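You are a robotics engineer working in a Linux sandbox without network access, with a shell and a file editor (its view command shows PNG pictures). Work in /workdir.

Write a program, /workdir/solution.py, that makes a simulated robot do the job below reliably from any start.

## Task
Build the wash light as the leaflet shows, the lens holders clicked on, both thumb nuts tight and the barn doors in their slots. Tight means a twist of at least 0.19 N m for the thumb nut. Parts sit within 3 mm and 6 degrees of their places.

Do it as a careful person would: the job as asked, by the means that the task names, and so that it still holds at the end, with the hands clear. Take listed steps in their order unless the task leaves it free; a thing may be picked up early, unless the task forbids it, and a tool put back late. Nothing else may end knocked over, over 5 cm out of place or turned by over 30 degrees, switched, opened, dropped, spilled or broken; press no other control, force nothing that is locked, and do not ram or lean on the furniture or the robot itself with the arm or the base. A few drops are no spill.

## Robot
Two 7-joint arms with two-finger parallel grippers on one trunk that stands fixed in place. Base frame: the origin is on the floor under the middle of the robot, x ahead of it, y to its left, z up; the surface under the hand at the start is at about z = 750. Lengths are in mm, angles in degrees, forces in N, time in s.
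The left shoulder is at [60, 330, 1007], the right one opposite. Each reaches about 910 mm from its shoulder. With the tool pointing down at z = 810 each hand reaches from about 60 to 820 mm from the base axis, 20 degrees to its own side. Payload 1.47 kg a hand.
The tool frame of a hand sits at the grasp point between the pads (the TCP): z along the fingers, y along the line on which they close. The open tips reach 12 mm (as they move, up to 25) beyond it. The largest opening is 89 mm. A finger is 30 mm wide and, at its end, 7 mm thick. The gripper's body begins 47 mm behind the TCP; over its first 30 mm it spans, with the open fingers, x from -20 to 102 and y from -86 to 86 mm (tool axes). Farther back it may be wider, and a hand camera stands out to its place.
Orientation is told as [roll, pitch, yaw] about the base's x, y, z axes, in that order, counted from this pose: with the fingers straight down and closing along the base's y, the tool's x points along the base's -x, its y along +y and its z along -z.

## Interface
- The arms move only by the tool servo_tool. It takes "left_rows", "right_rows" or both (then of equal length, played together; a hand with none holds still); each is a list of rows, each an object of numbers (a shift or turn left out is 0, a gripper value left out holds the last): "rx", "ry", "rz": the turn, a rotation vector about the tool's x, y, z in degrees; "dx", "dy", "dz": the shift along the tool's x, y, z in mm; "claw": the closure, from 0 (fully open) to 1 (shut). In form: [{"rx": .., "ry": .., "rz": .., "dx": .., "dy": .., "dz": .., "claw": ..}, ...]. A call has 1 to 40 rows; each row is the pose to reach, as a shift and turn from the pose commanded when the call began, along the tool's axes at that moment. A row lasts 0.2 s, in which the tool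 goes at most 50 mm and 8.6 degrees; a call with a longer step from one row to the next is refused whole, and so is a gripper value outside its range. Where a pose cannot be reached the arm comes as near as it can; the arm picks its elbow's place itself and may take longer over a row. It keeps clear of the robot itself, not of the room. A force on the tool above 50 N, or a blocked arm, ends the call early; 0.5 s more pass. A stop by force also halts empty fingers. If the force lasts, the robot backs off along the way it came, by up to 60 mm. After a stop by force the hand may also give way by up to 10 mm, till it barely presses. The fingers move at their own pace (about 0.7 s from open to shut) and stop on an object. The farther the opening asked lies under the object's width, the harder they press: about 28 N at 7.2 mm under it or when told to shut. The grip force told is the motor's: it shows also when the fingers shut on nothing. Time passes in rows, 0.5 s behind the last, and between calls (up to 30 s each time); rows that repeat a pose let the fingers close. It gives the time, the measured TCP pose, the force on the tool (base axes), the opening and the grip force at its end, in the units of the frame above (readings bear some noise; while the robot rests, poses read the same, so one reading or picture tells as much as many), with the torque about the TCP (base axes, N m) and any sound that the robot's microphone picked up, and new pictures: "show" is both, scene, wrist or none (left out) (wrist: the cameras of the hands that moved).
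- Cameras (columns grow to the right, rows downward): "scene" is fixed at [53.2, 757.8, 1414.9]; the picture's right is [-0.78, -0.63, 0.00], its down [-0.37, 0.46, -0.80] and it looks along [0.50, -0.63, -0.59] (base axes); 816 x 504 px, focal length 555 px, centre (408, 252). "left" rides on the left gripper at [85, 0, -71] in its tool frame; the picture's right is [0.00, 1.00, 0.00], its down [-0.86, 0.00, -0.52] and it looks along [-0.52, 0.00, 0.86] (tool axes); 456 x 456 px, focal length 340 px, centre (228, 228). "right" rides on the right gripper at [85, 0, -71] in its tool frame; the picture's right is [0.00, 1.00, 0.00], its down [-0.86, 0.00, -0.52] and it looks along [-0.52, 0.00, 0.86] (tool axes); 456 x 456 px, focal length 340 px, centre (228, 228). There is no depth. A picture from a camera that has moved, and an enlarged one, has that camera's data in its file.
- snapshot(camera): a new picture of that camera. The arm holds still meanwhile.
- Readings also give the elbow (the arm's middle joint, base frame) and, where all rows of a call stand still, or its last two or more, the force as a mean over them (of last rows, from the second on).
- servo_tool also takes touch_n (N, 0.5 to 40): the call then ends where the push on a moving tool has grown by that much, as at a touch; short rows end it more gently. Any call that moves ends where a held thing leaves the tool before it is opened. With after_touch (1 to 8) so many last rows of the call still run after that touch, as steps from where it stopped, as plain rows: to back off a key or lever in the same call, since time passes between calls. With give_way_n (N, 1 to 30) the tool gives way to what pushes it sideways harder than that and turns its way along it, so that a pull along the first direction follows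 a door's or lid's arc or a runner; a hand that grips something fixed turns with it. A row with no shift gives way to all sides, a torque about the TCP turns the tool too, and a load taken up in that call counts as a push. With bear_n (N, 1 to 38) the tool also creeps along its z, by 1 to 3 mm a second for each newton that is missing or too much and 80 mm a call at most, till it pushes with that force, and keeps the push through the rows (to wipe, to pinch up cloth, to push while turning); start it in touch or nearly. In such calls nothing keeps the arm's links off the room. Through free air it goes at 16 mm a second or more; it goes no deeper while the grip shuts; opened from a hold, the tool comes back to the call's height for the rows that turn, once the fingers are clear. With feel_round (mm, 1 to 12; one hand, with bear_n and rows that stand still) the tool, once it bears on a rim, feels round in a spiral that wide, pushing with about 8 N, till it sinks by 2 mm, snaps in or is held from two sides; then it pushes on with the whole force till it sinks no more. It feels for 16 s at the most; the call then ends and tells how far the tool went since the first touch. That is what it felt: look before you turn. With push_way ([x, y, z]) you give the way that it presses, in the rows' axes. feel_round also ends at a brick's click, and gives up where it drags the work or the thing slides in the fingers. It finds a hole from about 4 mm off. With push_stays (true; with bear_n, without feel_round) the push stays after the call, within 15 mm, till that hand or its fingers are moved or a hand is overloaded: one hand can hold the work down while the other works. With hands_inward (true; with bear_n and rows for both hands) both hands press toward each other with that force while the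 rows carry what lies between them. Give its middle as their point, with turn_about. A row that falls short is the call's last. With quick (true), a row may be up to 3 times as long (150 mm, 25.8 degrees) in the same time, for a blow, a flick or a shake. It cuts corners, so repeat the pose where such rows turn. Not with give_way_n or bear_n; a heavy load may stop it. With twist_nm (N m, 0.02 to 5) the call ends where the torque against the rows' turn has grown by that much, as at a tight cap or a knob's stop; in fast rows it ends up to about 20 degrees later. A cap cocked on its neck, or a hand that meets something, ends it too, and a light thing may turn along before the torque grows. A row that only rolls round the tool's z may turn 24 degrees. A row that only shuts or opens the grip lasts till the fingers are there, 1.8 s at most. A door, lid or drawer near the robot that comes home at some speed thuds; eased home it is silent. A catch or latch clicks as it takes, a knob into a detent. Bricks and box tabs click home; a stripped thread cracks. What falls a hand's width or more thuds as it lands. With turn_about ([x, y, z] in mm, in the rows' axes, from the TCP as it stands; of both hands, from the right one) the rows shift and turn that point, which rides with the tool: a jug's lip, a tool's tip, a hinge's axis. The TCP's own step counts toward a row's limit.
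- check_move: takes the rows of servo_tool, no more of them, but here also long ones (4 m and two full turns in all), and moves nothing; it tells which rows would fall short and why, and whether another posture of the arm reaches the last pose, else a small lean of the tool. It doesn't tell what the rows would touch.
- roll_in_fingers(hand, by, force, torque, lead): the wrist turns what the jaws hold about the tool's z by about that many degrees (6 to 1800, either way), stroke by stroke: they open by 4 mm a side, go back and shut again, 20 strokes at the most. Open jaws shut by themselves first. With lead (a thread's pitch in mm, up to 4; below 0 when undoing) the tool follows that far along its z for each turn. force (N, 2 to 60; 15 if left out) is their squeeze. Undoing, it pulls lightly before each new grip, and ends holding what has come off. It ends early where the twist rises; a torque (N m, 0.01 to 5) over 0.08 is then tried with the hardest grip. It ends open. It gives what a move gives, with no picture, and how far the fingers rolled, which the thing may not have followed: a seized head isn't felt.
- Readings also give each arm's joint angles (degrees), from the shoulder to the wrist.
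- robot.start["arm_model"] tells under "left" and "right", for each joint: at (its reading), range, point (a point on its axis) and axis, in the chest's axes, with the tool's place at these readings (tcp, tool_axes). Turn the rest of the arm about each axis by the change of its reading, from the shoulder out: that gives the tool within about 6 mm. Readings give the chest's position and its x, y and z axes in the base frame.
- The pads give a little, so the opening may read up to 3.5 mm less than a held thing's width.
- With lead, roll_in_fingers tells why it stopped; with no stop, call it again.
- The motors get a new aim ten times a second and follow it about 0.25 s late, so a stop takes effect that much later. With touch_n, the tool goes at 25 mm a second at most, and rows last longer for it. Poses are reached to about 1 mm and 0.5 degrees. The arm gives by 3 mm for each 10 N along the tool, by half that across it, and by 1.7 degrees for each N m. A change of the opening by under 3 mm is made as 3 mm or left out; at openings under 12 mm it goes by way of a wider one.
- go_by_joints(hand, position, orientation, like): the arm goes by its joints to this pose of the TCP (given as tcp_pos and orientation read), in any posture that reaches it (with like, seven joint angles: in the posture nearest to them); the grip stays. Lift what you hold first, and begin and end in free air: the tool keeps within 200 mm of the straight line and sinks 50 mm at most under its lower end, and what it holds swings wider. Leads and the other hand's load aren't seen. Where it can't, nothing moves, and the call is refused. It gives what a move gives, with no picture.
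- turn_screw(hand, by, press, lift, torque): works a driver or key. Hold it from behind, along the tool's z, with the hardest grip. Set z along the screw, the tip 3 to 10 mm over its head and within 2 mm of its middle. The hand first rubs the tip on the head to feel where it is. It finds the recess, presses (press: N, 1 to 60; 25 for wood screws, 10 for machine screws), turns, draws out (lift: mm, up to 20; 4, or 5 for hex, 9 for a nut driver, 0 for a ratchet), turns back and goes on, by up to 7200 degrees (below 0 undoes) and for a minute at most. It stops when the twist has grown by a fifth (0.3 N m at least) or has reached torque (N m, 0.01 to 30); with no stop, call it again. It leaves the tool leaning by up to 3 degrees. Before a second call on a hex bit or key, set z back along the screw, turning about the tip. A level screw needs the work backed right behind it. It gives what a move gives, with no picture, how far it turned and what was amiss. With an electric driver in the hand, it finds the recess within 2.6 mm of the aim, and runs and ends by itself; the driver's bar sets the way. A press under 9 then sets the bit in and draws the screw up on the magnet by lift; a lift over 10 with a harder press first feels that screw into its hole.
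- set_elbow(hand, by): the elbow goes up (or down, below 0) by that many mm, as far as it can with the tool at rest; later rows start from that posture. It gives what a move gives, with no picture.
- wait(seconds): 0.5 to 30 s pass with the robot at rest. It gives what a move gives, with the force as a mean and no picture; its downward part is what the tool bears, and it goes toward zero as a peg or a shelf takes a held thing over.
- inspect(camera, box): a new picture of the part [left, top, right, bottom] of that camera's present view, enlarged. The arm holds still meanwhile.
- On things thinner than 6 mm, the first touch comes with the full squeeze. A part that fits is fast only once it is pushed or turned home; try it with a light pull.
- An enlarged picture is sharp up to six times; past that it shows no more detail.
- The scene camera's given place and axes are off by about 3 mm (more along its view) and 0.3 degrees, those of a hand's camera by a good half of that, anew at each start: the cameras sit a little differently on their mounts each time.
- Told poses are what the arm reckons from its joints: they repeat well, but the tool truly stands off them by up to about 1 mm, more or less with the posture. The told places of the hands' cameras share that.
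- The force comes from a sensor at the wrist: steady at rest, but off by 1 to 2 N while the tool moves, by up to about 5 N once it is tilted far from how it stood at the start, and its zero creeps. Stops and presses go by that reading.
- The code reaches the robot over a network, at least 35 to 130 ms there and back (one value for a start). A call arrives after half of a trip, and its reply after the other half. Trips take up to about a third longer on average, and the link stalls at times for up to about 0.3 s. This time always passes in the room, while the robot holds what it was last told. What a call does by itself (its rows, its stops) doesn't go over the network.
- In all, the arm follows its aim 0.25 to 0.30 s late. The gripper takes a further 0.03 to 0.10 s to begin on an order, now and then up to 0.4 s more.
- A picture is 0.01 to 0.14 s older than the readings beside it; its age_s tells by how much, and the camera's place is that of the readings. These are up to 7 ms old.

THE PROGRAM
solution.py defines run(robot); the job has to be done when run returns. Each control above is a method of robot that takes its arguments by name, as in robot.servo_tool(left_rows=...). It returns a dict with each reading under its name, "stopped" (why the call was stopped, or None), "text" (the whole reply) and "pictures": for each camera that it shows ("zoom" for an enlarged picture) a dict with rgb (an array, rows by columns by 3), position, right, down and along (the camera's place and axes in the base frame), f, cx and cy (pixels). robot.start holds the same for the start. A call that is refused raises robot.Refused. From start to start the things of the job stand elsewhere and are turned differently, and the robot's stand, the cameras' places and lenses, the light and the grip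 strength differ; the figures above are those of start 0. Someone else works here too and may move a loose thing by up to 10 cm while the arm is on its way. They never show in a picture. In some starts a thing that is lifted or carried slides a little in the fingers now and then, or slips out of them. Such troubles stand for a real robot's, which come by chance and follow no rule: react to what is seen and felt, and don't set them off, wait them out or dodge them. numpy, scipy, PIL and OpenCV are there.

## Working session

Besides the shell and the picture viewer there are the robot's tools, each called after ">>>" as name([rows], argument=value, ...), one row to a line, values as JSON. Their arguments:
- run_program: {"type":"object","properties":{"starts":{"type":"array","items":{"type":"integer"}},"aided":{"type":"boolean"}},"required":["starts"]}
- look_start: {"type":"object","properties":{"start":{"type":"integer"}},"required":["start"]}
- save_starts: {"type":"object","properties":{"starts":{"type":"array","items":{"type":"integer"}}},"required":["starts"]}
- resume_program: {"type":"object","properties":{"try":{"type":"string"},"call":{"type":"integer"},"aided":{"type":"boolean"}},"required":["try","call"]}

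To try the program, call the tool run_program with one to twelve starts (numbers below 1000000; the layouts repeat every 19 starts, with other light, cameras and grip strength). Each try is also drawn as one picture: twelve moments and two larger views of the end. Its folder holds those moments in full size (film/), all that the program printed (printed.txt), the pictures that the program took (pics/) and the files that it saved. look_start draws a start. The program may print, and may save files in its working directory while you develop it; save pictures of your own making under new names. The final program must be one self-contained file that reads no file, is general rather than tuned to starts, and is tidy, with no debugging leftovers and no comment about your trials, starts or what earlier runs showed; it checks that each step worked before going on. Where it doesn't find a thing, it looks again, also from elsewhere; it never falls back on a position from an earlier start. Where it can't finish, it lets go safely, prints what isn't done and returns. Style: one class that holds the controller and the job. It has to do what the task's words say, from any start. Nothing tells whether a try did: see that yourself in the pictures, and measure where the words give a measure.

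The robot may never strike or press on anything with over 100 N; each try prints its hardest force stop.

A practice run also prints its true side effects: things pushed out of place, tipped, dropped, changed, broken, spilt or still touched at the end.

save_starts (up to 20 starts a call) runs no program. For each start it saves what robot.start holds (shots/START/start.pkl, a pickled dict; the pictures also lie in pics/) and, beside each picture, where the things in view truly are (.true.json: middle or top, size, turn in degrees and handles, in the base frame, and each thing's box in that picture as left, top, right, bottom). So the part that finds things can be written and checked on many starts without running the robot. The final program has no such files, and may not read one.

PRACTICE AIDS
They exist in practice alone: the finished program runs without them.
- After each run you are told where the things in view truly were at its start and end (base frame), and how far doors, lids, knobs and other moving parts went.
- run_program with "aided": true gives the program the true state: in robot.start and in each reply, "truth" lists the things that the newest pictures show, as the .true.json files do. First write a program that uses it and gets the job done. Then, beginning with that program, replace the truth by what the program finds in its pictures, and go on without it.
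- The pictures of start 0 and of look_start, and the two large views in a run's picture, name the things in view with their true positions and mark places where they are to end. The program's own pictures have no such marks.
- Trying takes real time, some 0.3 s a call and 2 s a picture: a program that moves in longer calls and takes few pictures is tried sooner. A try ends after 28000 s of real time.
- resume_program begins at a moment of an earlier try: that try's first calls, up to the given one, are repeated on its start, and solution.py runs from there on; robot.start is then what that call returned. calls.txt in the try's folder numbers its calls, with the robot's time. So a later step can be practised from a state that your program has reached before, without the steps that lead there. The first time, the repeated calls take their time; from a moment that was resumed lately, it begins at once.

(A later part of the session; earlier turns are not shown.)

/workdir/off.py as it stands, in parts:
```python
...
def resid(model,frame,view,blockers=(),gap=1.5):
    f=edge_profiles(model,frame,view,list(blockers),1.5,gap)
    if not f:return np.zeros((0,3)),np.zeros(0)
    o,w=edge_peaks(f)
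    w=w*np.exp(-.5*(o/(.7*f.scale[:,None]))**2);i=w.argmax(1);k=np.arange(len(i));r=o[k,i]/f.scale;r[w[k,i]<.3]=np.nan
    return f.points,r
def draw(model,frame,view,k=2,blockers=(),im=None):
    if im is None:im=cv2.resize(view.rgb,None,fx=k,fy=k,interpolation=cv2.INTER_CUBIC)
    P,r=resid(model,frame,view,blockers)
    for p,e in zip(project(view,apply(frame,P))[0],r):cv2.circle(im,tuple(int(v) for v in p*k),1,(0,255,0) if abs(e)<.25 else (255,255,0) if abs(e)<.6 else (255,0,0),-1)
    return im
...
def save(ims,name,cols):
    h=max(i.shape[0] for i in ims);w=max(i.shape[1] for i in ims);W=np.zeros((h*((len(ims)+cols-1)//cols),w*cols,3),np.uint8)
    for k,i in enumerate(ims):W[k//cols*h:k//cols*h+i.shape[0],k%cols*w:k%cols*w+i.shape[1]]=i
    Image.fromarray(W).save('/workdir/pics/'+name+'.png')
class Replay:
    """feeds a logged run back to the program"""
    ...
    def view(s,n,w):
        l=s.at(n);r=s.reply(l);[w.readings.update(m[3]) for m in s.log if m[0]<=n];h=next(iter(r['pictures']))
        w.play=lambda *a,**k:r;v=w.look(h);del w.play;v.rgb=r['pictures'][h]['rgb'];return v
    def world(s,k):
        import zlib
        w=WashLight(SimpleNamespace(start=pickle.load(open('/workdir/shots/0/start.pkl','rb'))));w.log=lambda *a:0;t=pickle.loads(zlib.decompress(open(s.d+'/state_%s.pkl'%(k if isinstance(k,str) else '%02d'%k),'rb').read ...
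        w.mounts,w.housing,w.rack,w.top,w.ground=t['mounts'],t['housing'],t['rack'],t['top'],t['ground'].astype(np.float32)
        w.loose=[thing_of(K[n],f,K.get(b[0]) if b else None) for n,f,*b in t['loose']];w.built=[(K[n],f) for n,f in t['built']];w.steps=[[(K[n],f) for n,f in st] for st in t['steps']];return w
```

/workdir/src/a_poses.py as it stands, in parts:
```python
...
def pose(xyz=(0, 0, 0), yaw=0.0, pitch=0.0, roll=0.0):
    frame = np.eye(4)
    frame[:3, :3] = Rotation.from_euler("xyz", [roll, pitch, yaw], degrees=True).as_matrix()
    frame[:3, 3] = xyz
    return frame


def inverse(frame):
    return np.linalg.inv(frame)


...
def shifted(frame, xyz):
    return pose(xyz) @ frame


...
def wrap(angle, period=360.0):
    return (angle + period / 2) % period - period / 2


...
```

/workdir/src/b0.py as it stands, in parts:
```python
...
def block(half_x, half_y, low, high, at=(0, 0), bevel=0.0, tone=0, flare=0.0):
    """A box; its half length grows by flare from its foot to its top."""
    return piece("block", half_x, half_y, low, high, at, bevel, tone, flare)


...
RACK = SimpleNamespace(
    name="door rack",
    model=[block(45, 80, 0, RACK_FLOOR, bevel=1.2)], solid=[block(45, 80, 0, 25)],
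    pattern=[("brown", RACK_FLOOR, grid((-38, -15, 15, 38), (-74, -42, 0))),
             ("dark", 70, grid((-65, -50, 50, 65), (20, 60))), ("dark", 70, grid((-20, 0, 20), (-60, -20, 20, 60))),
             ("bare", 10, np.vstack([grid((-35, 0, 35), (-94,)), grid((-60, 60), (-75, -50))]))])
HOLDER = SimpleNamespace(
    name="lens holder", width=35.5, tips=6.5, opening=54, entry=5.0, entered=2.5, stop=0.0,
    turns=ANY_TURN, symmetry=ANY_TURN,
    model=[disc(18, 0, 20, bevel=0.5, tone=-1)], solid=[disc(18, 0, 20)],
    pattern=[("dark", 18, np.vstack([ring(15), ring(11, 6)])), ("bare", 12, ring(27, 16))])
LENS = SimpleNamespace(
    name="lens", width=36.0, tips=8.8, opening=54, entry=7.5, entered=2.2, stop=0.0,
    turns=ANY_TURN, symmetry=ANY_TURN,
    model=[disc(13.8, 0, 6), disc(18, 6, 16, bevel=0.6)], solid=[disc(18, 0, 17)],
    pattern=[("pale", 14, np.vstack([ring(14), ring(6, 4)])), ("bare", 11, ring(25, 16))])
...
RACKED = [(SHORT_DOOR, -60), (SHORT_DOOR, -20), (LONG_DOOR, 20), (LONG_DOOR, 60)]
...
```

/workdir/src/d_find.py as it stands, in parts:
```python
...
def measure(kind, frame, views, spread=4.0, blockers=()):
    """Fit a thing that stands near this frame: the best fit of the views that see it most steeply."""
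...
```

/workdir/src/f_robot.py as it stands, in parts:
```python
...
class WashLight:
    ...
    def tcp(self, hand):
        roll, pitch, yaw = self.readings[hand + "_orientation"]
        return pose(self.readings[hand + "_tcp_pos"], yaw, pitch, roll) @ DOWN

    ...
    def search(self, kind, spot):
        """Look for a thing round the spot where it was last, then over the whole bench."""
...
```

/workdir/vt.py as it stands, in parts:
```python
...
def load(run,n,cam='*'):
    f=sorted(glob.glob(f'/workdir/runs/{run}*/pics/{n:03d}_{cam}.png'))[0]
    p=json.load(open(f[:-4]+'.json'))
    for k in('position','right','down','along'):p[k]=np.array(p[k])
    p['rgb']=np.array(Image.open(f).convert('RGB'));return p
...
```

```bash
cd /workdir; cat > t9.py <<'E'
from off import *
S=pickle.load(open('/tmp/racks.pkl','rb'))
RACK.model=[block(44.8,77.5,0,14,bevel=0.8)]
rows=[];ims=[]
for run,k,n,v,rack,doors in S:
    f=measure(RACK,rack,[v],2.5,doors)
    P,r=resid(RACK.model,f.frame,v,doors)
    sides=[np.nanmedian(r[m]) if m.sum()>4 else np.nan for m in (P[:,0]>43,P[:,0]<-43,P[:,1]>76,P[:,1]<-76)]
    sl=[block(20.7,2.7,25,25,(0,y),tone=-1) for _,y in RACKED]
    P,r=resid(sl,f.frame,v,doors)
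    d=(P[:,1]+20)%40-20+0*P[:,1]; d=wrap(P[:,1]-20,40)
    s2=[np.nanmedian(r[m]) if m.sum()>3 else np.nan for m in (P[:,0]>20.5,P[:,0]<-20.5,d>2.6,d<-2.6)]
    print(run,k,f.x.round(1),round(f.support,2),np.round(sides,2),np.round(s2,2))
    if k==16 and len(ims)<4: ims.append(draw(RACK.model+sl,f.frame,v,2,doors)[100:600])
save(ims,'a',2)
E
python3 t9.py 2>/dev/null
```

```text
015_start30 13 [-3.2  0.3 -0.2 -0.3] 0.93 [-0.02 -0.04   nan  0.05] [-0.86  0.36   nan  0.43]
015_start30 13 [-3.2  0.6 -0.1 -0.2] 0.89 [-0.01 -0.02   nan -0.  ] [ nan  nan  nan 0.52]
015_start30 14 [-1.2 -0.6 -1.   0.2] 0.98 [-0.22 -0.14   nan  0.04] [ 1.03  0.24 -0.26  0.11]
015_start30 14 [-1.1 -0.6 -0.7  0.1] 0.99 [-0.23 -0.01   nan  0.04] [-0.54  0.19 -0.2  -0.61]
015_start30 15 [-1.3 -0.4 -0.3 -0.1] 0.95 [-0.2  -0.13  0.03  0.11] [-0.    0.4  -0.26 -0.29]
015_start30 15 [-1.4 -0.8 -0.7  0.1] 0.98 [-0.42 -0.26   nan  0.02] [ 0.19  0.61 -0.01 -0.13]
015_start30 16 [ 1.3 -2.  -0.2 -0. ] 0.68 [  nan  0.   -0.02 -0.02] [-1.2    nan  0.55 -0.17]
015_start30 16 [ 1.2 -0.5 -0.4 -0.2] 0.99 [-0.74 -0.37  0.25  0.15] [-0.72  0.72 -0.16 -0.39]
015_start24 13 [-2.1  0.9 -0.4  0.2] 0.97 [-0.08 -0.01   nan  0.03] [ nan  nan  nan 0.37]
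015_start24 13 [-2.4  0.9 -0.7  0.3] 0.98 [-0.11 -0.02   nan  0.02] [1.43 0.16  nan 0.01]
015_start24 14 [-1.1  0.8 -0.4  0.1] 0.82 [-0.04 -0.07   nan -0.02] [-0.04  0.24 -0.16  0.98]
015_start24 14 [-1.4  1.1 -0.5  0. ] 0.94 [-0.11 -0.01   nan  0.02] [-0.12 -0.22 -0.04  0.5 ]
015_start24 15 [-1.2 -0.3 -0.5  0.1] 0.88 [-0.74 -0.13  0.07  0.05] [-0.52  0.82 -0.24  0.1 ]
015_start24 15 [-1.2  0.7 -0.1  0.2] 0.98 [0.02 0.   0.01  nan] [-0.16  0.4   0.25  0.25]
015_start24 16 [ 1.6 -0.5 -0.6 -0.4] 0.99 [-0.11 -0.11  0.03  0.02] [ 0.32 -0.17  0.11 -0.2 ]
015_start24 16 [ 1.6 -0.7 -0.4 -0.5] 0.99 [-0.02 -0.15  0.05  0.04] [ 0.12 -0.35 -0.31 -0.34]
014_start19 13 [-3.4 -1.4 -0.1 -0.1] 0.96 [-0.02 -0.03   nan  0.01] [ 1.03 -0.01   nan  0.43]
014_start19 13 [-3.5 -1.2 -0.2 -0.1] 0.96 [-0.14 -0.04   nan -0.01] [ 0.75  0.21   nan -0.04]
014_start19 14 [-2.  -0.2 -0.2 -0. ] 0.98 [-0.02 -0.05   nan -0.04] [ 0.1   0.24 -0.24  0.41]
014_start19 14 [-1.5 -0.4  0.  -0. ] 0.99 [-0.   -0.02   nan  0.01] [ 0.29 -0.16 -0.07 -0.48]
014_start19 15 [-1.1 -1.2  1.  -0.1] 0.98 [-0.09 -0.06  0.14  0.19] [-0.22 -0.   -0.35 -0.22]
014_start19 15 [-1.  -4.1  0.   0.1] 0.72 [  nan  0.01 -0.01  0.95] [-0.6  -0.02 -0.38  1.18]
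014_start19 16 [-1.4  0.5  0.2 -0.1] 0.79 [0.01 0.01 0.56 0.  ] [-0.44  1.35  0.26 -0.6 ]
014_start19 16 [-1.2 -0.2  0.8 -0.2] 0.88 [-0.1  -0.04  0.33  0.09] [-0.61  1.61  0.17 -0.79]
014_start22 13 [-2.8  3.5  0.1  0.3] 0.92 [0.08 0.01  nan 0.01] [ 1.29 -0.61   nan  0.64]
014_start22 13 [-3.3  3.   0.1  0.1] 0.97 [0.02 0.    nan 0.01] [ 1.31 -0.33   nan  0.57]
014_start22 14 [-2.4  0.8 -0.8 -0.2] 0.85 [-0.12 -0.15   nan -0.03] [-0.06  0.28 -0.24  0.59]
014_start22 14 [-2.3  0.6 -0.3 -0.3] 0.97 [-0.06 -0.02   nan -0.03] [-0.04  0.16 -0.25 -0.3 ]
014_start22 15 [-0.5 -1.3 -1.1 -0.4] 0.8 [-0.25 -0.1   0.03  0.33] [ 0.11 -0.89 -1.18  1.29]
014_start22 15 [-2.2 -1.6 -0.9 -0.4] 0.91 [-0.17 -0.03  0.01 -0.07] [ 0.74   nan -1.45  1.16]
014_start22 16 [-1.5  0.4  0.4 -0.2] 0.79 [0.03 0.01 0.61 0.02] [-0.51  1.6   0.07 -0.49]
014_start22 16 [-1.7 -0.2  0.7 -0.2] 0.87 [ 0.01 -0.    0.1   0.03] [-0.55  1.63  0.13 -0.63]
```

View /workdir/pics/a.png

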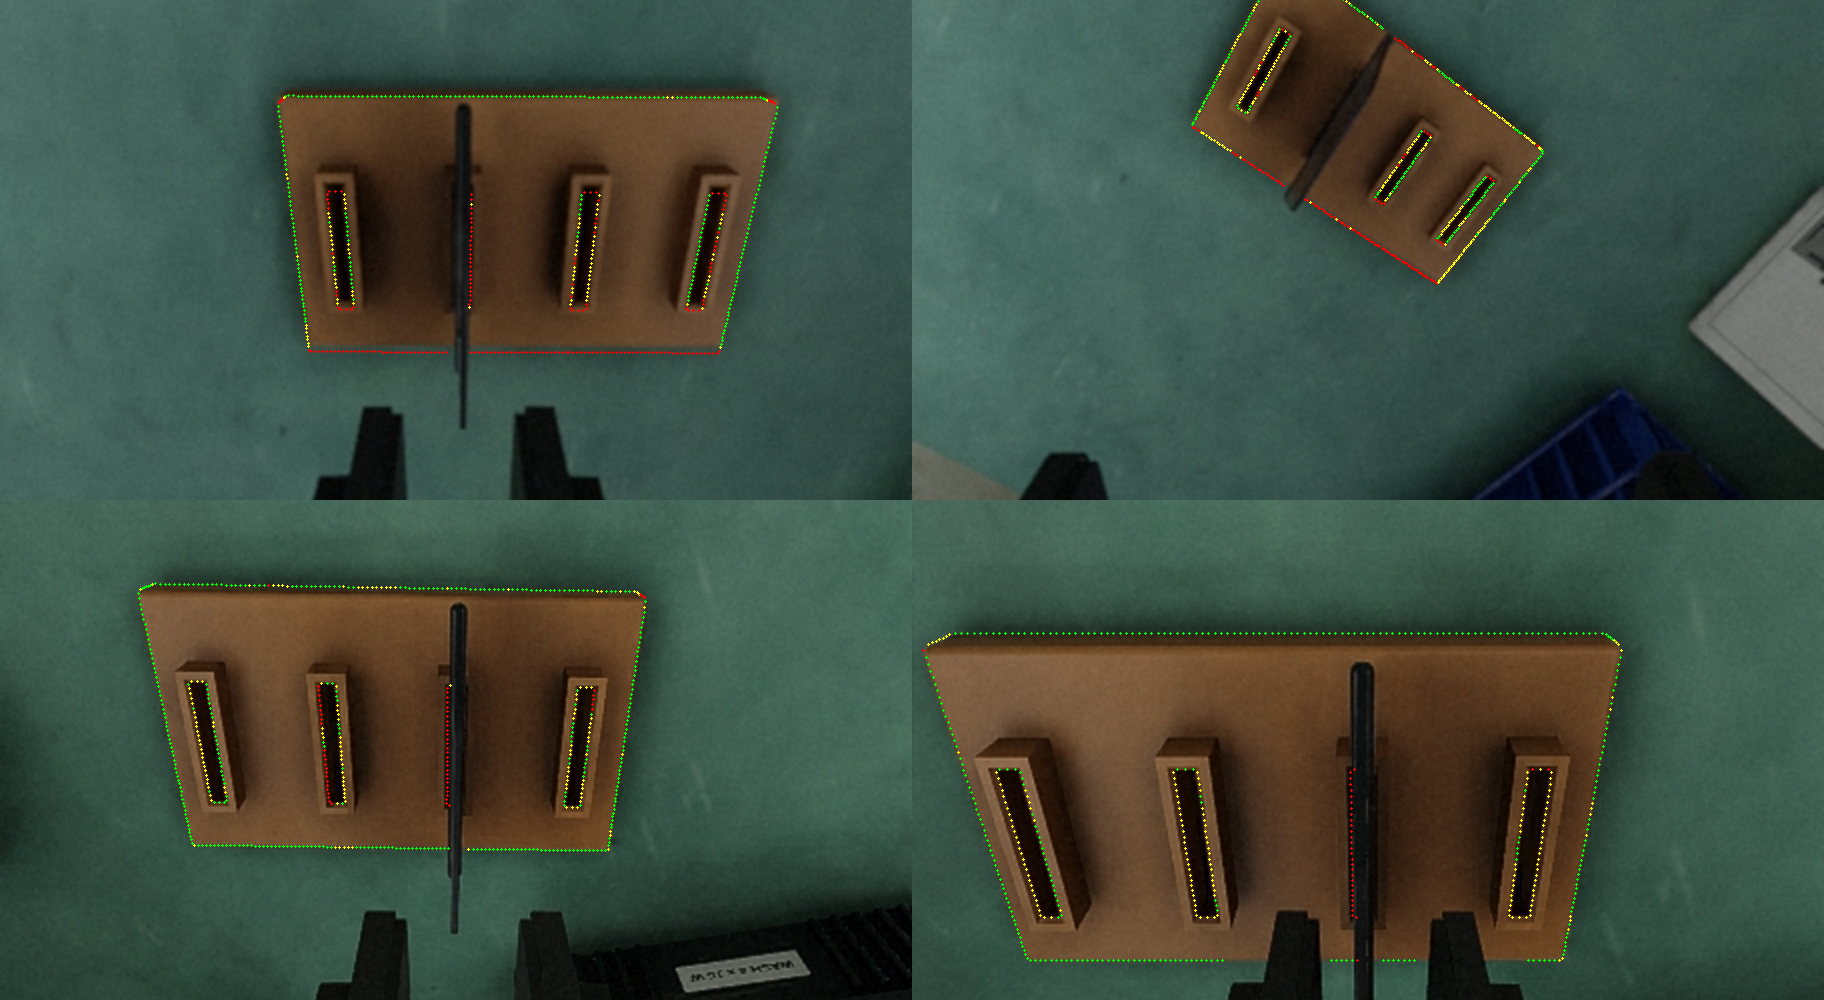

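```bash
cd /workdir; cat > t9.py <<'E'
from off import *
S=pickle.load(open('/tmp/racks.pkl','rb'))
sl=[block(20.7,2.7,25,25,(0,y),tone=-1) for _,y in RACKED]
for name,m in (('both',[block(44.8,77.5,0,14,bevel=0.8),block(44.5,77.4,13.7,13.7)]+sl),('top',[block(44.6,77.4,13.7,13.7)]+sl),('sil',[block(44.8,77.5,0,14,bevel=0.8)]+sl)):
  RACK.model=m;out=[];prev=None;d=[]
  for run,k,n,v,rack,doors in S:
    f=measure(RACK,rack,[v],2.5,doors)
    out.append(f.support)
    if prev and prev[0]==(run,k): d.append(np.linalg.norm(prev[1][:2,3]-f.frame[:2,3]))
    prev=((run,k),f.frame)
  print(name,np.round(out,2),'\n   ',np.round(d,1))
E
python3 t9.py 2>/dev/null; grep -h "  held" runs/01[2-5]*/printed.txt | python3 -c "
import sys,re,numpy as np
for l in sys.stdin:
    x=np.array(re.search(r'\[(.*)\]',l).group(1).split(),float);s=l.split(']')[1].split()
    if np.abs(x[:3]).max()>1.0 or float(s[0])<0.8:print(l.rstrip())
"; grep -h "  held" runs/01[2-5]*/printed.txt | wc -l
```

```text
both [0.86 0.81 0.87 0.77 0.91 0.88 0.9  0.91 0.93 0.86 0.83 0.88 0.85 0.75 0.92 0.9  0.94 0.88 0.98 0.95 0.95 0.91 0.62 0.6  0.81 0.76 0.87 0.92 0.59 0.59 0.61 0.61] 
    [0.3 0.1 0.2 0.4 0.2 0.5 0.4 0.4 0.4 0.8 1.2 4.  0.7 0.6 2.6 3.8]
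top [0.86 0.82 0.79 0.66 0.89 0.92 0.94 1.   0.94 0.9  0.86 0.85 0.9  0.84 0.89 0.92 0.94 0.91 0.97 0.92 0.91 0.86 0.74 0.58 0.82 0.84 0.9  0.9  0.89 0.9  0.87 0.55] 
    [0.3 0.3 0.3 0.3 0.2 0.6 0.9 0.5 0.5 0.9 1.2 1.  0.3 0.7 1.6 2.5]
sil [0.85 0.82 0.82 0.73 0.9  0.92 0.89 1.   0.92 0.87 0.84 0.91 0.85 0.85 0.89 0.92 0.92 0.83 0.97 0.93 0.92 0.86 0.7  0.63 0.85 0.91 0.87 0.94 0.64 0.79 0.69 0.67] 
    [0.4 0.1 0.4 0.8 0.1 0.4 0.8 0.1 0.4 0.8 1.1 3.8 0.6 0.5 1.6 0.9]
  held [-1.66  0.03  3.04  0.39 -0.   -0.  ] 0.9 78
  held [-0.09 -0.3   0.12 -0.02  0.    0.  ] 0.76 65
  held [-1.67  0.01  2.84  0.4  -0.    0.  ] 0.88 76
  held [ 0.22 -0.27  0.17 -0.04  0.    0.  ] 0.74 61
  held [ 0.06 -0.3  -0.3  -0.16 -0.   -0.  ] 0.79 81
  held [-1.13 -0.06  2.26  0.69 -0.    0.  ] 0.77 81
  held [-0.15  0.07 -0.56 -0.04  0.    0.  ] 0.71 60
  held [-3.05 -0.01  4.15  0.2  -0.    0.  ] 0.91 88
  held [-2.19  0.06  4.08  0.27 -0.   -0.  ] 0.79 83
  held [-1.15  0.05  0.94 -0.44  0.   -0.  ] 0.99 73
  held [-1.23  0.05  1.15  0.11  0.    0.  ] 0.94 87
  held [-1.31  0.1   1.14 -0.01 -0.    0.  ] 1.0 84
  held [ 0.64  0.04 -1.01 -0.09 -0.    0.  ] 0.93 93
  held [-0.47  0.09  1.04  0.07 -0.   -0.  ] 0.92 84
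  held [-1.04 -0.07  1.22  0.09 -0.    0.  ] 0.89 80
  held [ 0.99  0.09 -2.1  -0.03  0.   -0.  ] 0.93 40
112
```

```bash
cd /workdir; for f in runs/01[2-5]*/printed.txt; do awk -v f=$f '/^[0-9]+ /{k=$0} /  held/{gsub(/[\[\]]/," ");if($4>1.5||$4<-1.5)print f,k,$0}' $f; done; cat > t9.py <<'E'
from off import *
S=pickle.load(open('/tmp/racks.pkl','rb'))
sl=[block(20.7,2.7,25,25,(0,y),tone=-1) for _,y in RACKED]
RACK.model=[block(44.8,77.5,0,14,bevel=0.8),block(44.5,77.4,13.7,13.7)]+sl;ims=[]
for i in (20,21,22,23,28,29,30,31):
    run,k,n,v,rack,doors=S[i]
    f=measure(RACK,rack,[v],2.5,doors)
    ims.append(draw(RACK.model,f.frame,v,2,doors)[50:550])
save(ims,'a',2)
E
python3 t9.py 2>/dev/null
```

```text
runs/014_start19/printed.txt 3 lens holder left [719. 335.] 0 330 135   held  -1.66  0.03  3.04  0.39 -0.   -0.    0.9 78
runs/014_start22/printed.txt 1 lens holder left [470. 269.] 0 150 120   held  -1.67  0.01  2.84  0.4  -0.    0.    0.88 76
runs/014_start22/printed.txt 4 lens left [ 351. -128.] 0 105 255   held  -1.13 -0.06  2.26  0.69 -0.    0.    0.77 81
runs/015_start20/printed.txt 1 lens holder left [252.  88.] 0 165 105   held  -3.05 -0.01  4.15  0.2  -0.    0.    0.91 88
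runs/015_start20/printed.txt 5 lens left [ 269. -203.] 0 105 255   held  -2.19  0.06  4.08  0.27 -0.   -0.    0.79 83
runs/015_start33/printed.txt 8 spacer left [534. 187.] 0 15 180   held   0.99  0.09 -2.1  -0.03  0.   -0.    0.93 40
```

View /workdir/pics/a.png

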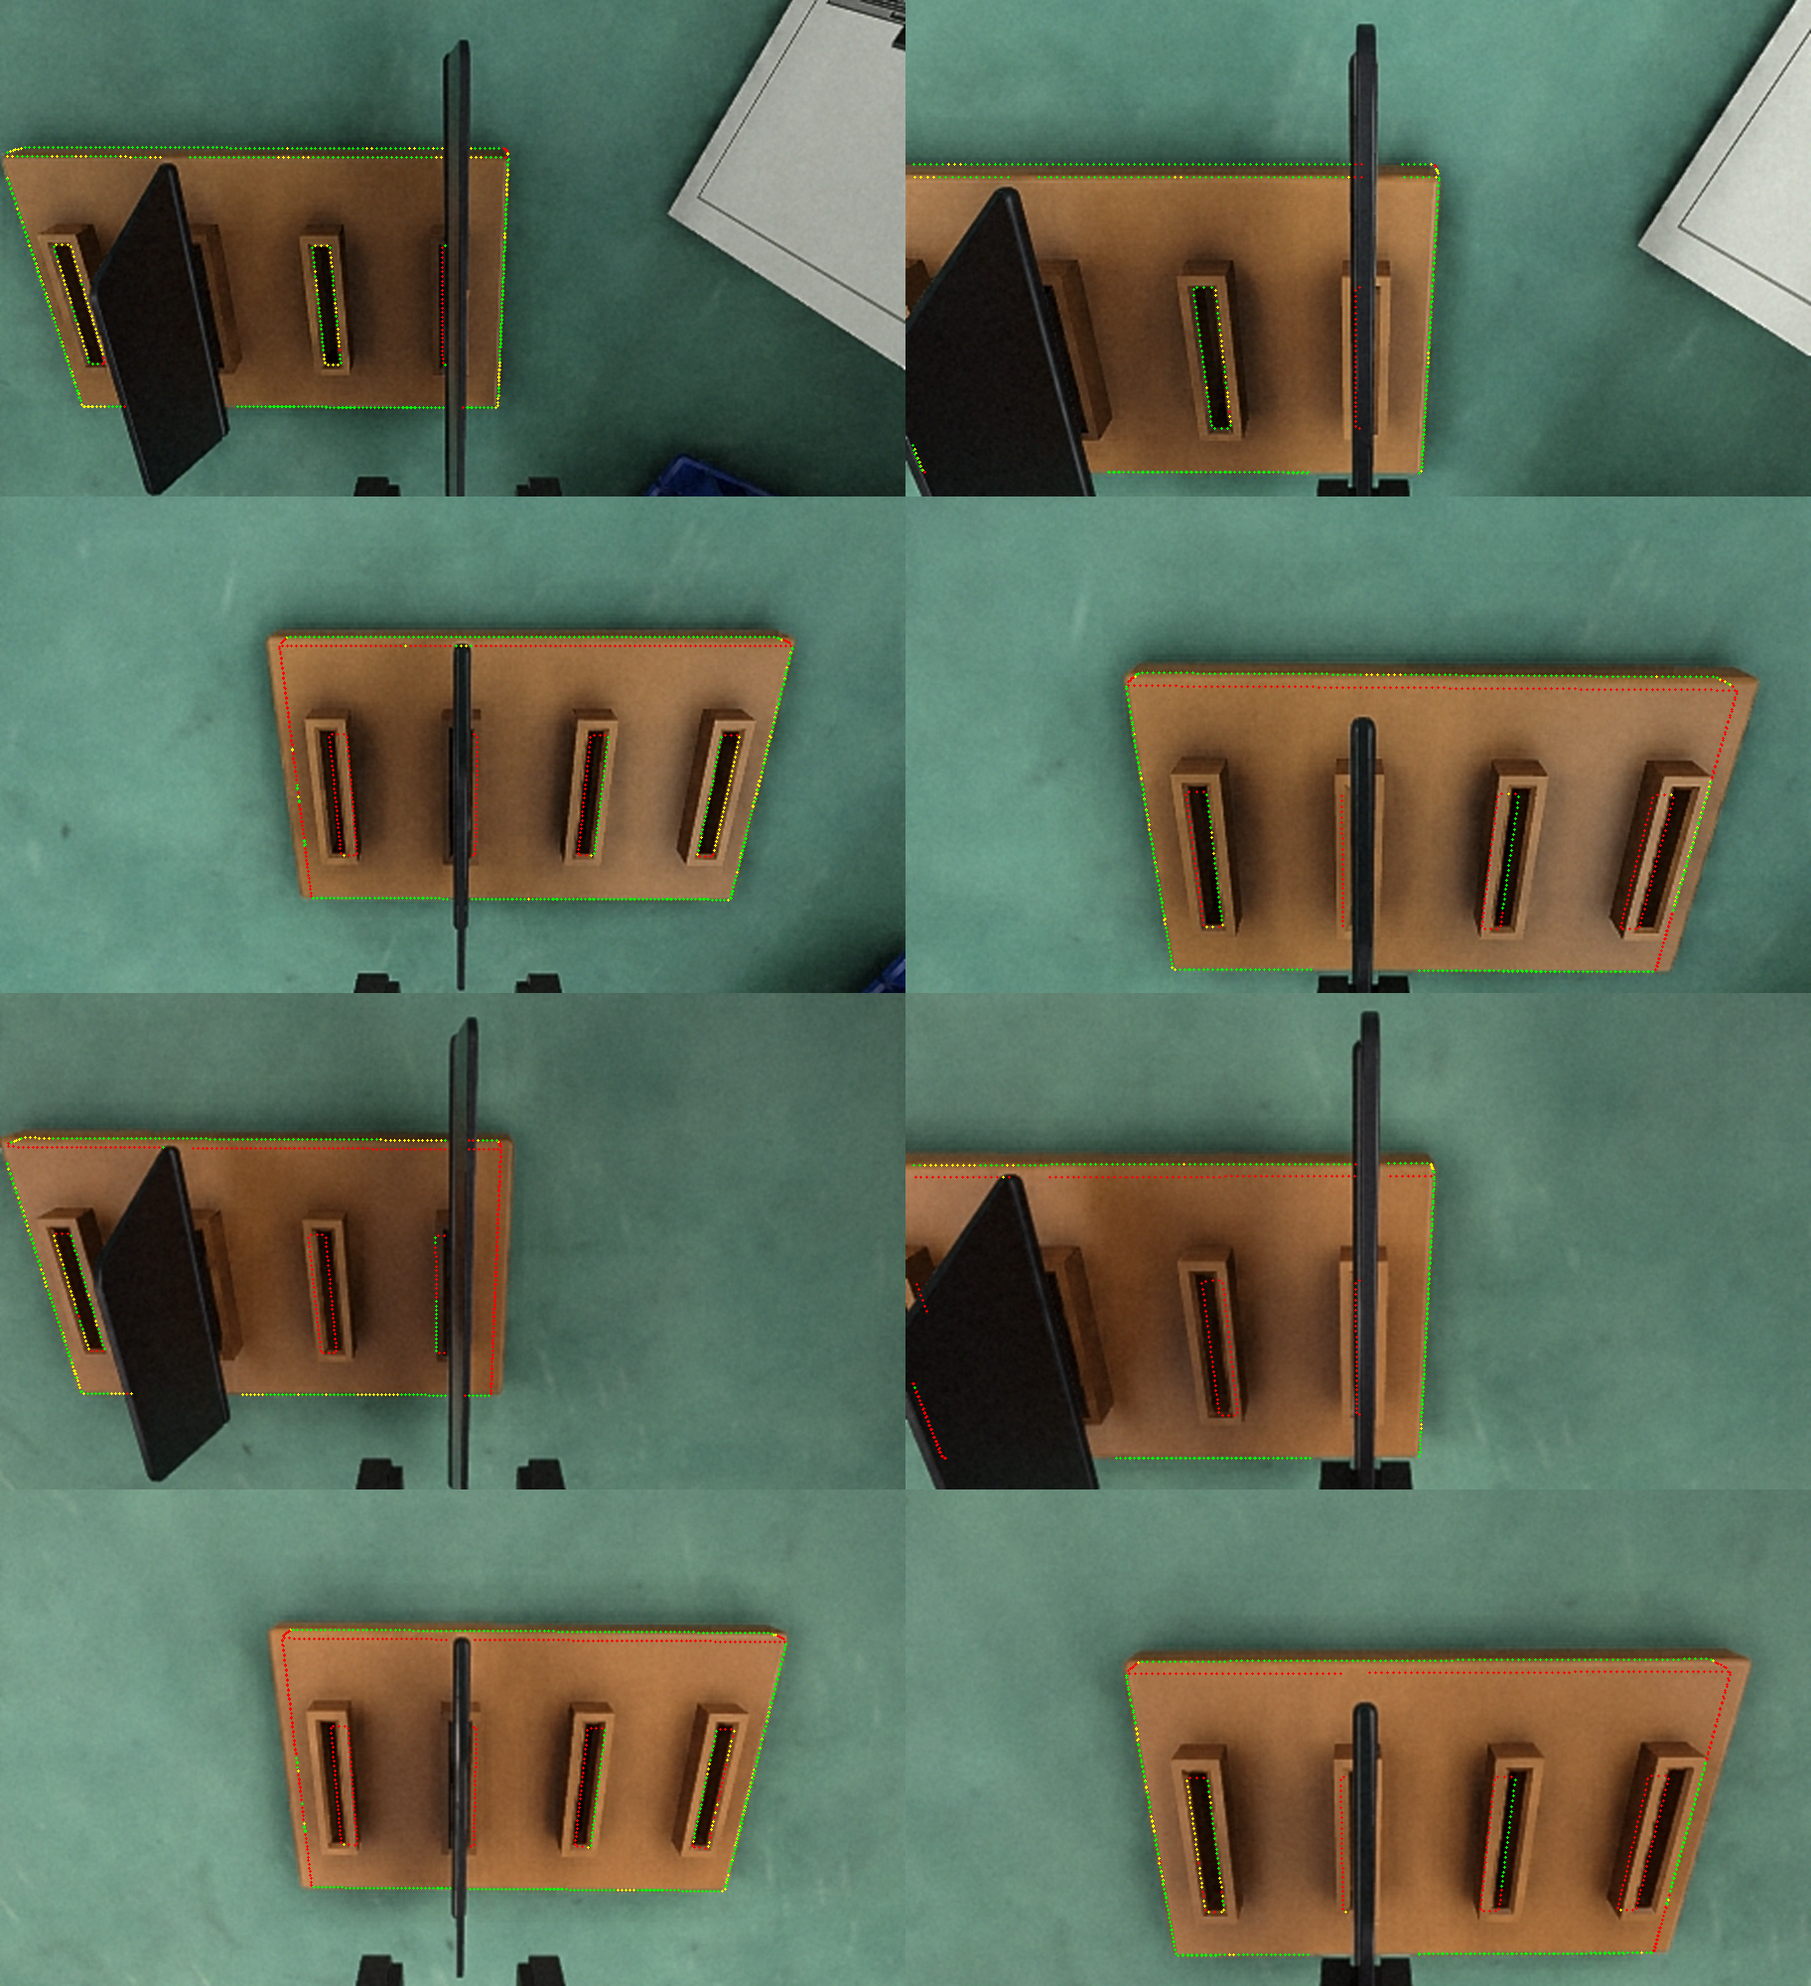

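```bash
cd /workdir; sed -n '/^0 lens holder/,/^6 lens/p' runs/015_start20/printed.txt | cut -c1-150; cat > t9.py <<'E'
from off import *
S=pickle.load(open('/tmp/racks.pkl','rb'))
sl=[block(20.7,2.7,25,25,(0,y),tone=-1) for _,y in RACKED]
for name,m in (('both',[block(44.8,77.5,0,14,bevel=0.8),block(44.5,77.4,13.7,13.7)]+sl),('top',[block(44.6,77.4,13.7,13.7)]+sl),('sil',[block(44.8,77.5,0,14,bevel=0.8)]+sl)):
  RACK.model=m;out=[];prev=None;d=[]
  for run,k,n,v,rack,doors in S:
    dz=750-rack[2,3]
    f=measure(RACK,shifted(rack,(0,0,dz)),[v],2.5,[(a,shifted(b,(0,0,dz))) for a,b in doors])
    out.append(f.support)
    if prev and prev[0]==(run,k): d.append(np.linalg.norm(prev[1][:2,3]-f.frame[:2,3]))
    prev=((run,k),f.frame)
  print(name,np.round(out,2),'\n   ',np.round(d,1))
E
python3 t9.py 2>/dev/null
```

```text
0 lens holder left [396. 314.] 0 270 255
  spot [0. 0.] 0.0 0
Trying again: it is not where it was.
  search lens holder [396. 314. 750.]
0 lens holder left [567. 106.] 0 270 255
  spot [ 0.4 -0.4] 0.89 88
  spot [ 0.  -0.1] 0.75 74
  [55] grip [567.4, 105.1, 781.4] F [-0.2, -0.4, 0.0] w 35.6 j [ -2  34  28 107 -22  44 129] 
  held [-0.7   0.02  0.87 -0.04  0.    0.  ] 0.9 77
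  work [-0.16 -0.26 -0.12  0.08] 1.0 248 [0.03 0.04 0.07 0.04]
  [60] down 2.6 off [-0.1  0. ] [381.8, 26.5, 840.8] F [-0.1, 0.5, -0.3] w 35.6 j [-16  11  60 133 -15  42  42] 
  [61] bear 19 {'give_way_n': 2} [381.4, 26.9, 837.1] F [-3.4, 3.4, 19.9] w 35.6 j [-16  12  59 133 -16  42  43] heard: snap
  [62] bear 1.5 {'give_way_n': 1} [380.2, 27.4, 836.8] F [2.8, -3.4, -3.1] w 35.6 j [-16  11  60 134 -15  41  42] 
  placed [-2.03  1.1  -1.12  0.    0.  ] 0.92 91 [0.2  0.08 0.36 0.3  0.01]
mark 1 call 65 t 158.1
1 lens holder left [252.  88.] 0 165 105
  spot [0.5 0.1] 0.99 98
  spot [-0.  -0.1] 0.83 82
  [72] grip [252.0, 87.3, 780.9] F [-0.2, 0.3, -0.1] w 36.0 j [ 44  -7   8 162   3  25  34] 
  held [-3.05 -0.01  4.15  0.2  -0.    0.  ] 0.91 88
  work [-0.5   0.73 -0.38 -0.63] 0.97 316 [0.03 0.03 0.06 0.04]
  [77] down 0.8 off [0.2 0.6] [436.4, 27.7, 841.5] F [0.0, 0.5, 0.0] w 36.0 j [  47   13   -8  124    2   44 -126] 
  [78] bear 19 {'give_way_n': 2} [438.3, 29.3, 836.1] F [-2.4, 3.2, 18.4] w 36.0 j [  47   13   -8  124    2   42 -126] heard: snap
  [79] bear 1.5 {'give_way_n': 1} [438.3, 29.3, 836.1] F [1.2, 0.4, 2.1] w 36.0 j [  47   13   -8  124    2   42 -126] 
  placed [ 2.08  0.64 -5.33  0.   -0.  ] 0.68 67 [0.27 0.11 0.46 0.3  0.01]
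mark 2 call 82 t 191.2
2 lens holder left [337. 329.] 0 60 165
  spot [ 0.1 -0.3] 0.9 89
  spot [-0.  -0.5] 0.75 74
  [87] grip [336.3, 328.1, 781.2] F [0.1, 0.5, -0.1] w 35.6 j [  23  -14  -26  168  -15   26 -109] 
  held [-0.95 -0.04  0.83 -0.07  0.   -0.  ] 1.0 85
  work [-0.27 -0.1  -0.45 -0.  ] 0.96 275 [0.04 0.04 0.09 0.05]
  [92] down 3.1 off [0.1 0.2] [378.6, 84.4, 840.7] F [-0.1, 0.7, -0.4] w 35.6 j [ 38  -1  -1 141   0  40 -66] 
  [93] bear 19 {'give_way_n': 2} [378.7, 84.7, 836.4] F [-2.0, 2.4, 18.6] w 35.6 j [ 38   0  -1 141   0  39 -66] heard: snap
  [94] bear 1.5 {'give_way_n': 1} [378.6, 84.7, 836.5] F [0.7, 0.0, 3.1] w 35.6 j [ 38   0  -1 141   0  39 -66] 
  placed [ 0.17  1.02 -1.69  0.   -0.  ] 0.97 96 [0.08 0.21 0.33 0.3  0.01]
mark 3 call 97 t 218.6
3 lens holder right [259. 303.] 0 255 225
  spot [-0.4  1.2] 0.98 97
  spot [-0.4 -0.1] 0.77 76
  [104] grip [258.9, 303.8, 781.4] F [0.0, 0.5, -0.3] w 35.3 j [ 52  56  33  71 -31  62  12] 
  held [-0.32  0.01  0.18 -0.03  0.    0.  ] 0.94 79
  work [ 0.09  0.77 -0.4   0.15] 0.98 347 [0.05 0.04 0.08 0.04]
  [109] down 0.9 off [-0.  -0.3] [436.8, 88.0, 838.1] F [0.1, 0.4, -0.3] w 35.3 j [ 36  26  13 104  -7  50  96] 
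  [110] bear 19 {'give_way_n': 2} [436.6, 88.3, 837.7] F [-0.4, -0.8, 17.2] w 35.3 j [ 36  26  13 105  -8  49  96] 
  [111] bear 19 {'feel_round': 3} [436.3, 88.2, 836.8] F [1.7, 1.7, -1.1] w 35.3 j [ 37  26  13 105  -7  49  96] the right : [-0.3, -0.3, -0.9] heard:
  placed [-0.67  0.55 -0.78  0.    0.  ] 0.97 96 [0.16 0.16 0.34 0.3  0.01]
mark 4 call 114 t 265.0
4 lens right [244. -38.] 0 120 75
  spot [0.4 1.1] 0.98 83
  spot [-0.5  0.3] 0.96 96
  [119] grip [243.7, -37.4, 783.5] F [0.0, 0.6, -0.3] w 35.3 j [ 39  -1  19 154   1  27 117] 
  held [ 0.52  0.02 -0.51 -0.03  0.   -0.  ] 0.95 95
  work [-0.11 -0.02 -0.41  0.03] 0.94 486 [0.03 0.03 0.07 0.03]
  [125] down 0.7 off [-0.1  0.6] [437.2, 87.9, 851.8] F [-0.2, 0.6, 0.1] w 35.3 j [  28   27   22  103  -13   53 -111] 
  end 0.7
  placed [ 0.88 -0.25  0.6   0.   -0.  ] 0.79 67 [0.28 0.11 0.45 0.3  0.01]
mark 5 call 128 t 294.0
5 lens left [ 269. -203.] 0 105 255
  spot [-2.   1.2] 0.98 83
  spot [0.1 0.5] 0.94 94
  [135] grip [266.6, -201.7, 783.3] F [0.4, 0.5, 0.3] w 35.6 j [ 36  40  38 102 -32  49  14] 
  held [-2.19  0.06  4.08  0.27 -0.   -0.  ] 0.79 83
  work [-0.45 -0.83 -0.33 -0.11] 0.93 446 [0.03 0.03 0.07 0.04]
  [141] down 2.7 off [-0.4  0.7] [382.3, 26.6, 858.2] F [0.0, 0.8, 0.2] w 35.6 j [  8   5  36 131  -4  45  33] 
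  [142] bear 5 {'give_way_n': 1} [381.9, 27.1, 857.5] F [-1.5, 1.2, 3.3] w 35.6 j [  8   5  36 132  -4  45  33] 
  end 2.0
  placed [-0.03 -0.32  0.64 -0.   -0.  ] 0.81 69 [0.27 0.12 0.45 0.3  0.01]
mark 6 call 145 t 331.7
6 lens left [351. -91.] 0 75 180
both [0.86 0.81 0.87 0.77 0.91 0.88 0.9  0.91 0.93 0.86 0.83 0.88 0.85 0.75 0.92 0.9  0.94 0.88 0.97 0.94 0.95 0.91 0.95 0.93 0.81 0.76 0.87 0.92 0.94 0.94 0.97 0.97] 
    [0.3 0.1 0.2 0.4 0.2 0.5 0.4 0.4 0.4 0.9 1.2 0.2 0.7 0.7 1.6 0.3]
top [0.86 0.82 0.79 0.66 0.89 0.92 0.94 1.   0.94 0.9  0.86 0.85 0.9  0.84 0.89 0.92 0.94 0.91 0.97 0.92 0.92 0.86 0.94 0.94 0.82 0.84 0.91 0.89 0.94 0.92 0.96 0.96] 
    [0.3 0.3 0.3 0.3 0.2 0.6 0.9 0.5 0.5 0.9 1.2 0.2 0.3 0.8 1.7 0.3]
sil [0.85 0.82 0.82 0.73 0.9  0.92 0.89 1.   0.92 0.87 0.84 0.91 0.85 0.85 0.89 0.92 0.92 0.83 0.97 0.92 0.92 0.86 0.93 0.94 0.85 0.91 0.87 0.93 0.92 0.94 0.95 0.97] 
    [0.4 0.1 0.4 0.8 0.1 0.4 0.8 0.1 0.4 0.7 1.1 0.1 0.6 0.5 1.6 0.3]
```

```bash
cd /workdir; cat > t9.py <<'E'
from off import *
R=Replay('015_start20');ims=[]
for k,ng,kind in ((0,55,HOLDER),(1,72,HOLDER),(4,119,LENS),(5,135,LENS)):
    w=R.world(k)
    n=min(n for n in R.pic if n>ng);n0=max(n for n in R.pic if n<ng)
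    v0=R.view(n0,w);v=R.view(n,w)
    fr=v0.tcp@pose((0,0,0));fr=pose((fr[0,3],fr[1,3],750))
    f0=measure(kind,fr,[v0],3).frame
    held=inverse(v0.tcp)@f0;held[1,3]=0
    ims.append(draw(kind.model,v.tcp@held,v,3)[550:1150,380:1000])
    ims.append(draw(kind.model,f0,v0,3)[550:1150,380:1000])
save(ims[0::2]+ims[1::2],'a',4)
E
python3 t9.py 2>/dev/null
```

```text
(no output)
```

View /workdir/pics/a.png

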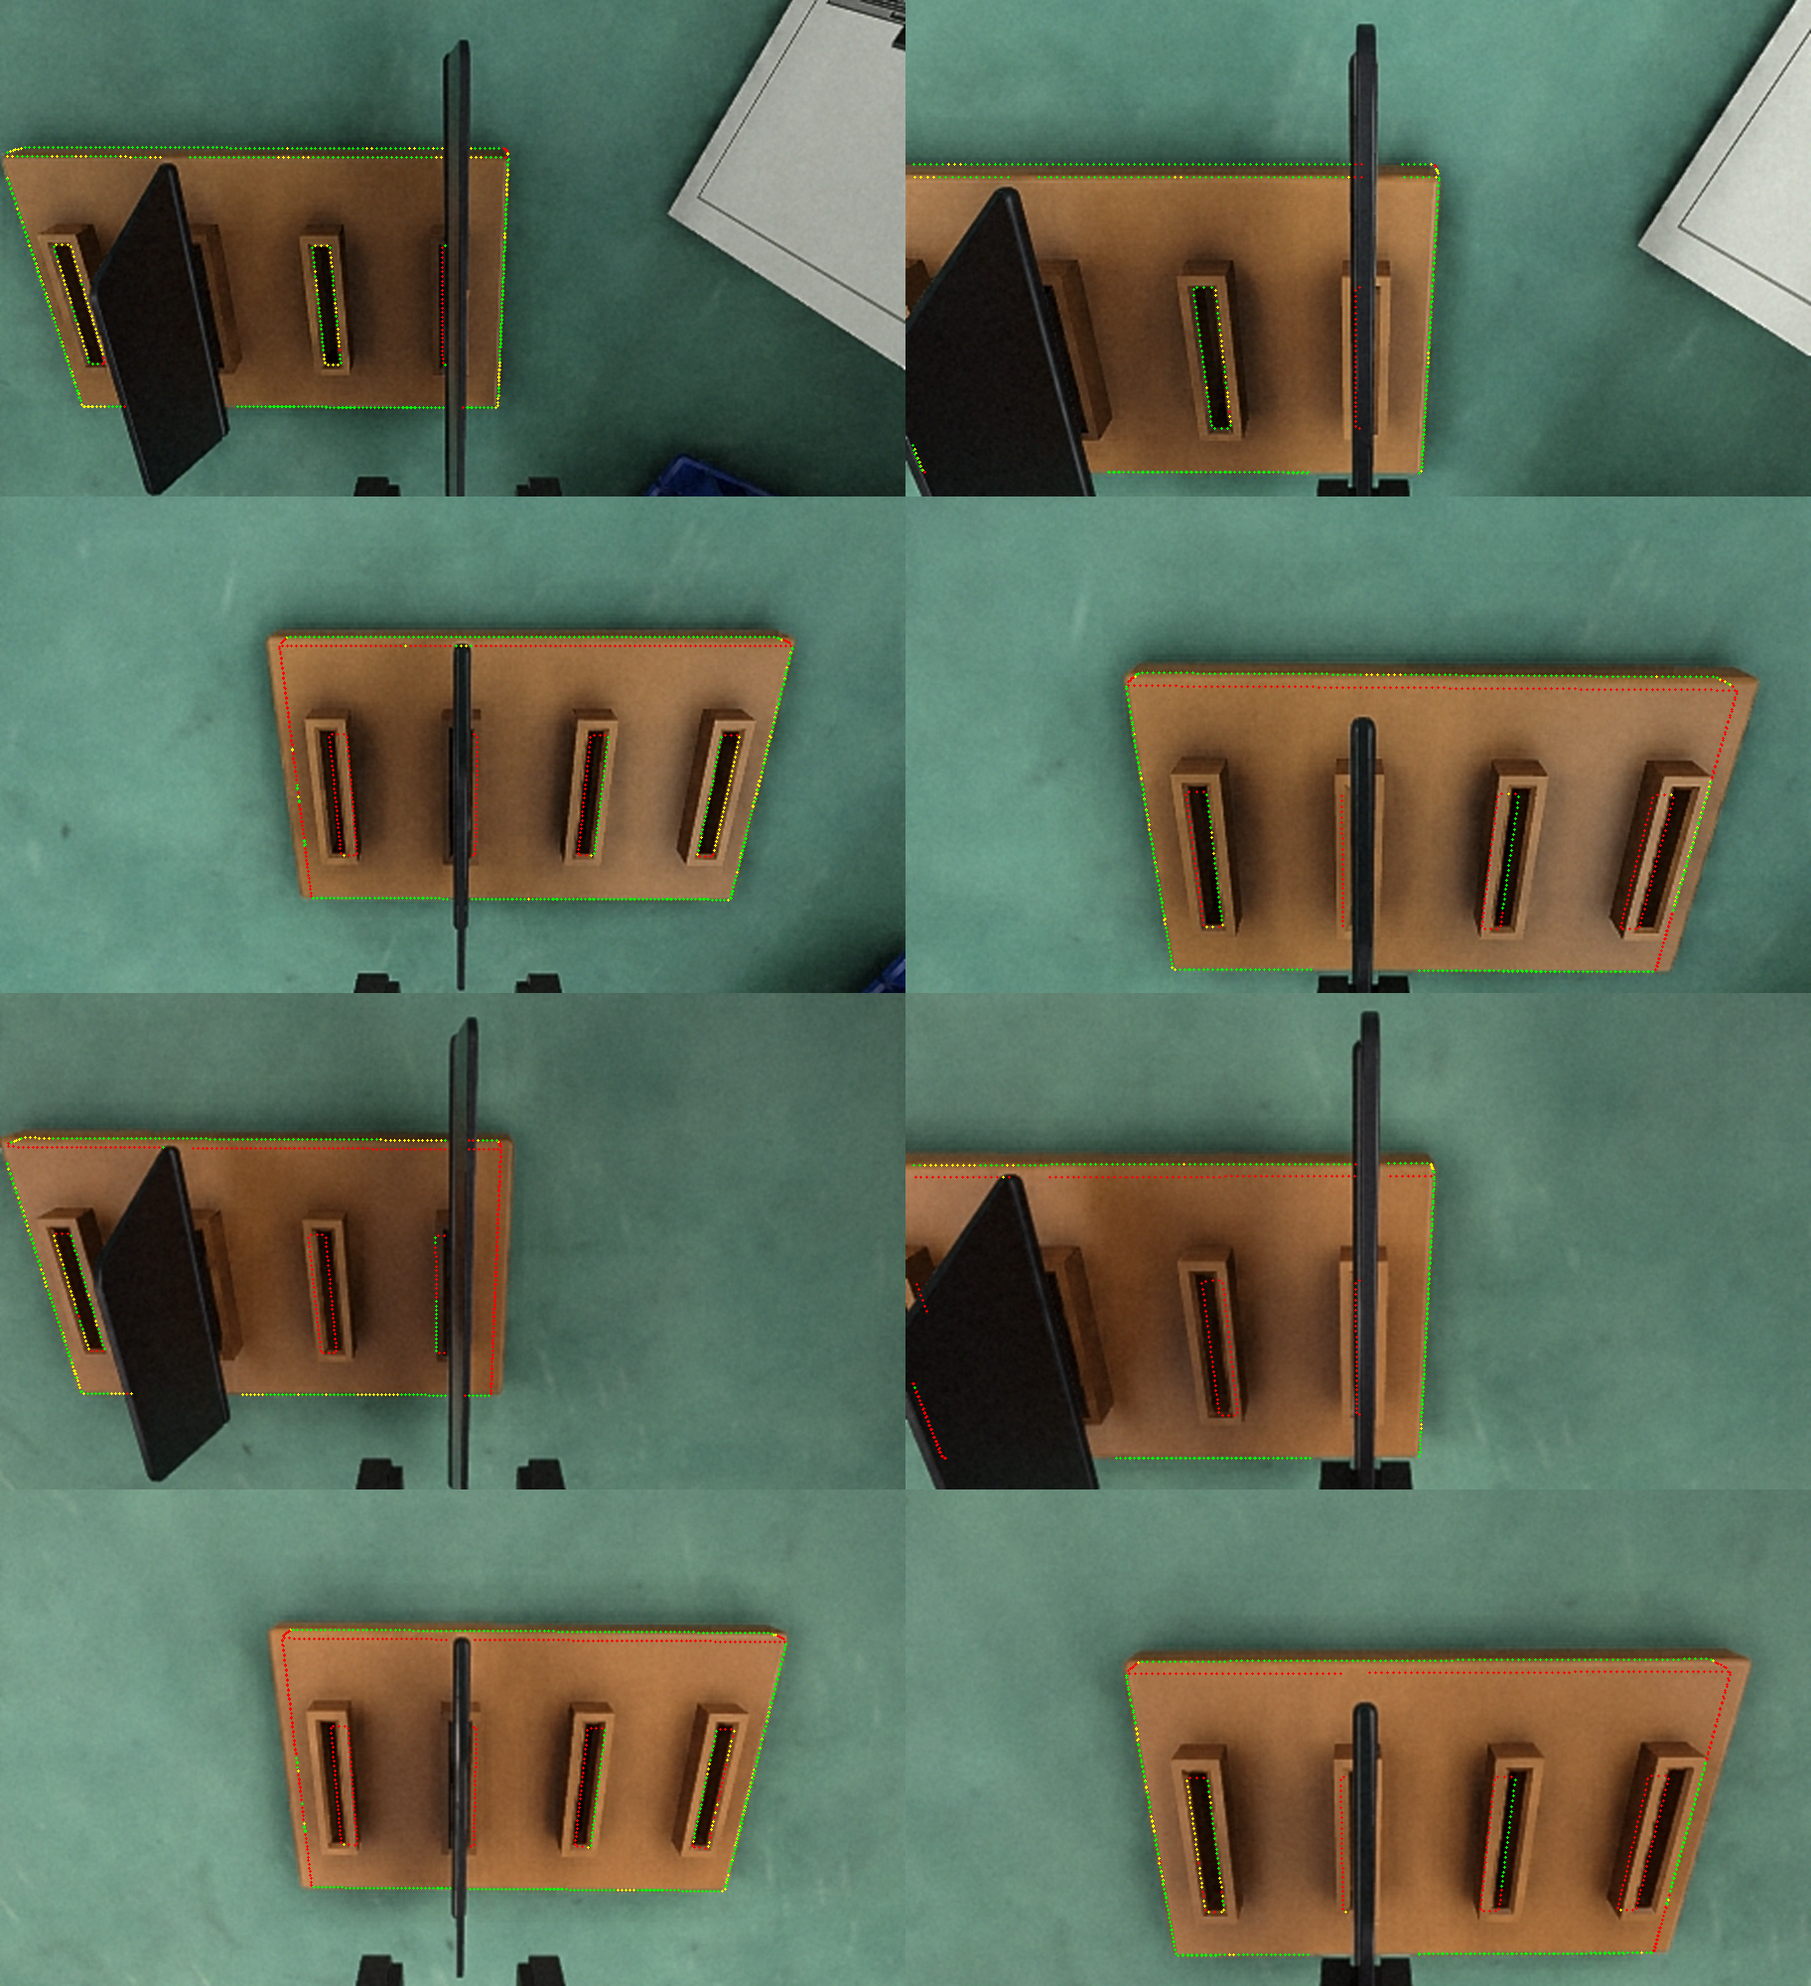

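```bash
cd /workdir; python3 t9.py 2>&1 | tail -5; ls runs/015_start20 | head -30
```

```text
    w=R.world(k)
  File "/workdir/off.py", line 59, in world
    w=WashLight(SimpleNamespace(start=pickle.load(open('/workdir/shots/0/start.pkl','rb'))));w.log=lambda *a:0;t=pickle.loads(zlib.decompress(open(s.d+'/state_%s.pkl'%(k if isinstance(k,str) else '%02d'%k),'rb').read()));K={k.name:k for k in(HOUSING,COVER,RACK,HOLDER,LENS,SPACER,NUT,SHORT_DOOR,LONG_DOOR)}
                                                                                                                                              ~~~~^^^^^^^^^^^^^^^^^^^^^^^^^^^^^^^^^^^^^^^^^^^^^^^^^^^^^^^^^^^^^^^^^
FileNotFoundError: [Errno 2] No such file or directory: '/workdir/runs/015_start20/state_00.pkl'
calls.txt
film
film.png
log.pkl
pics
printed.txt
solution.py
state_01.pkl
state_02.pkl
state_03.pkl
state_04.pkl
state_05.pkl
state_06.pkl
state_07.pkl
state_08.pkl
```

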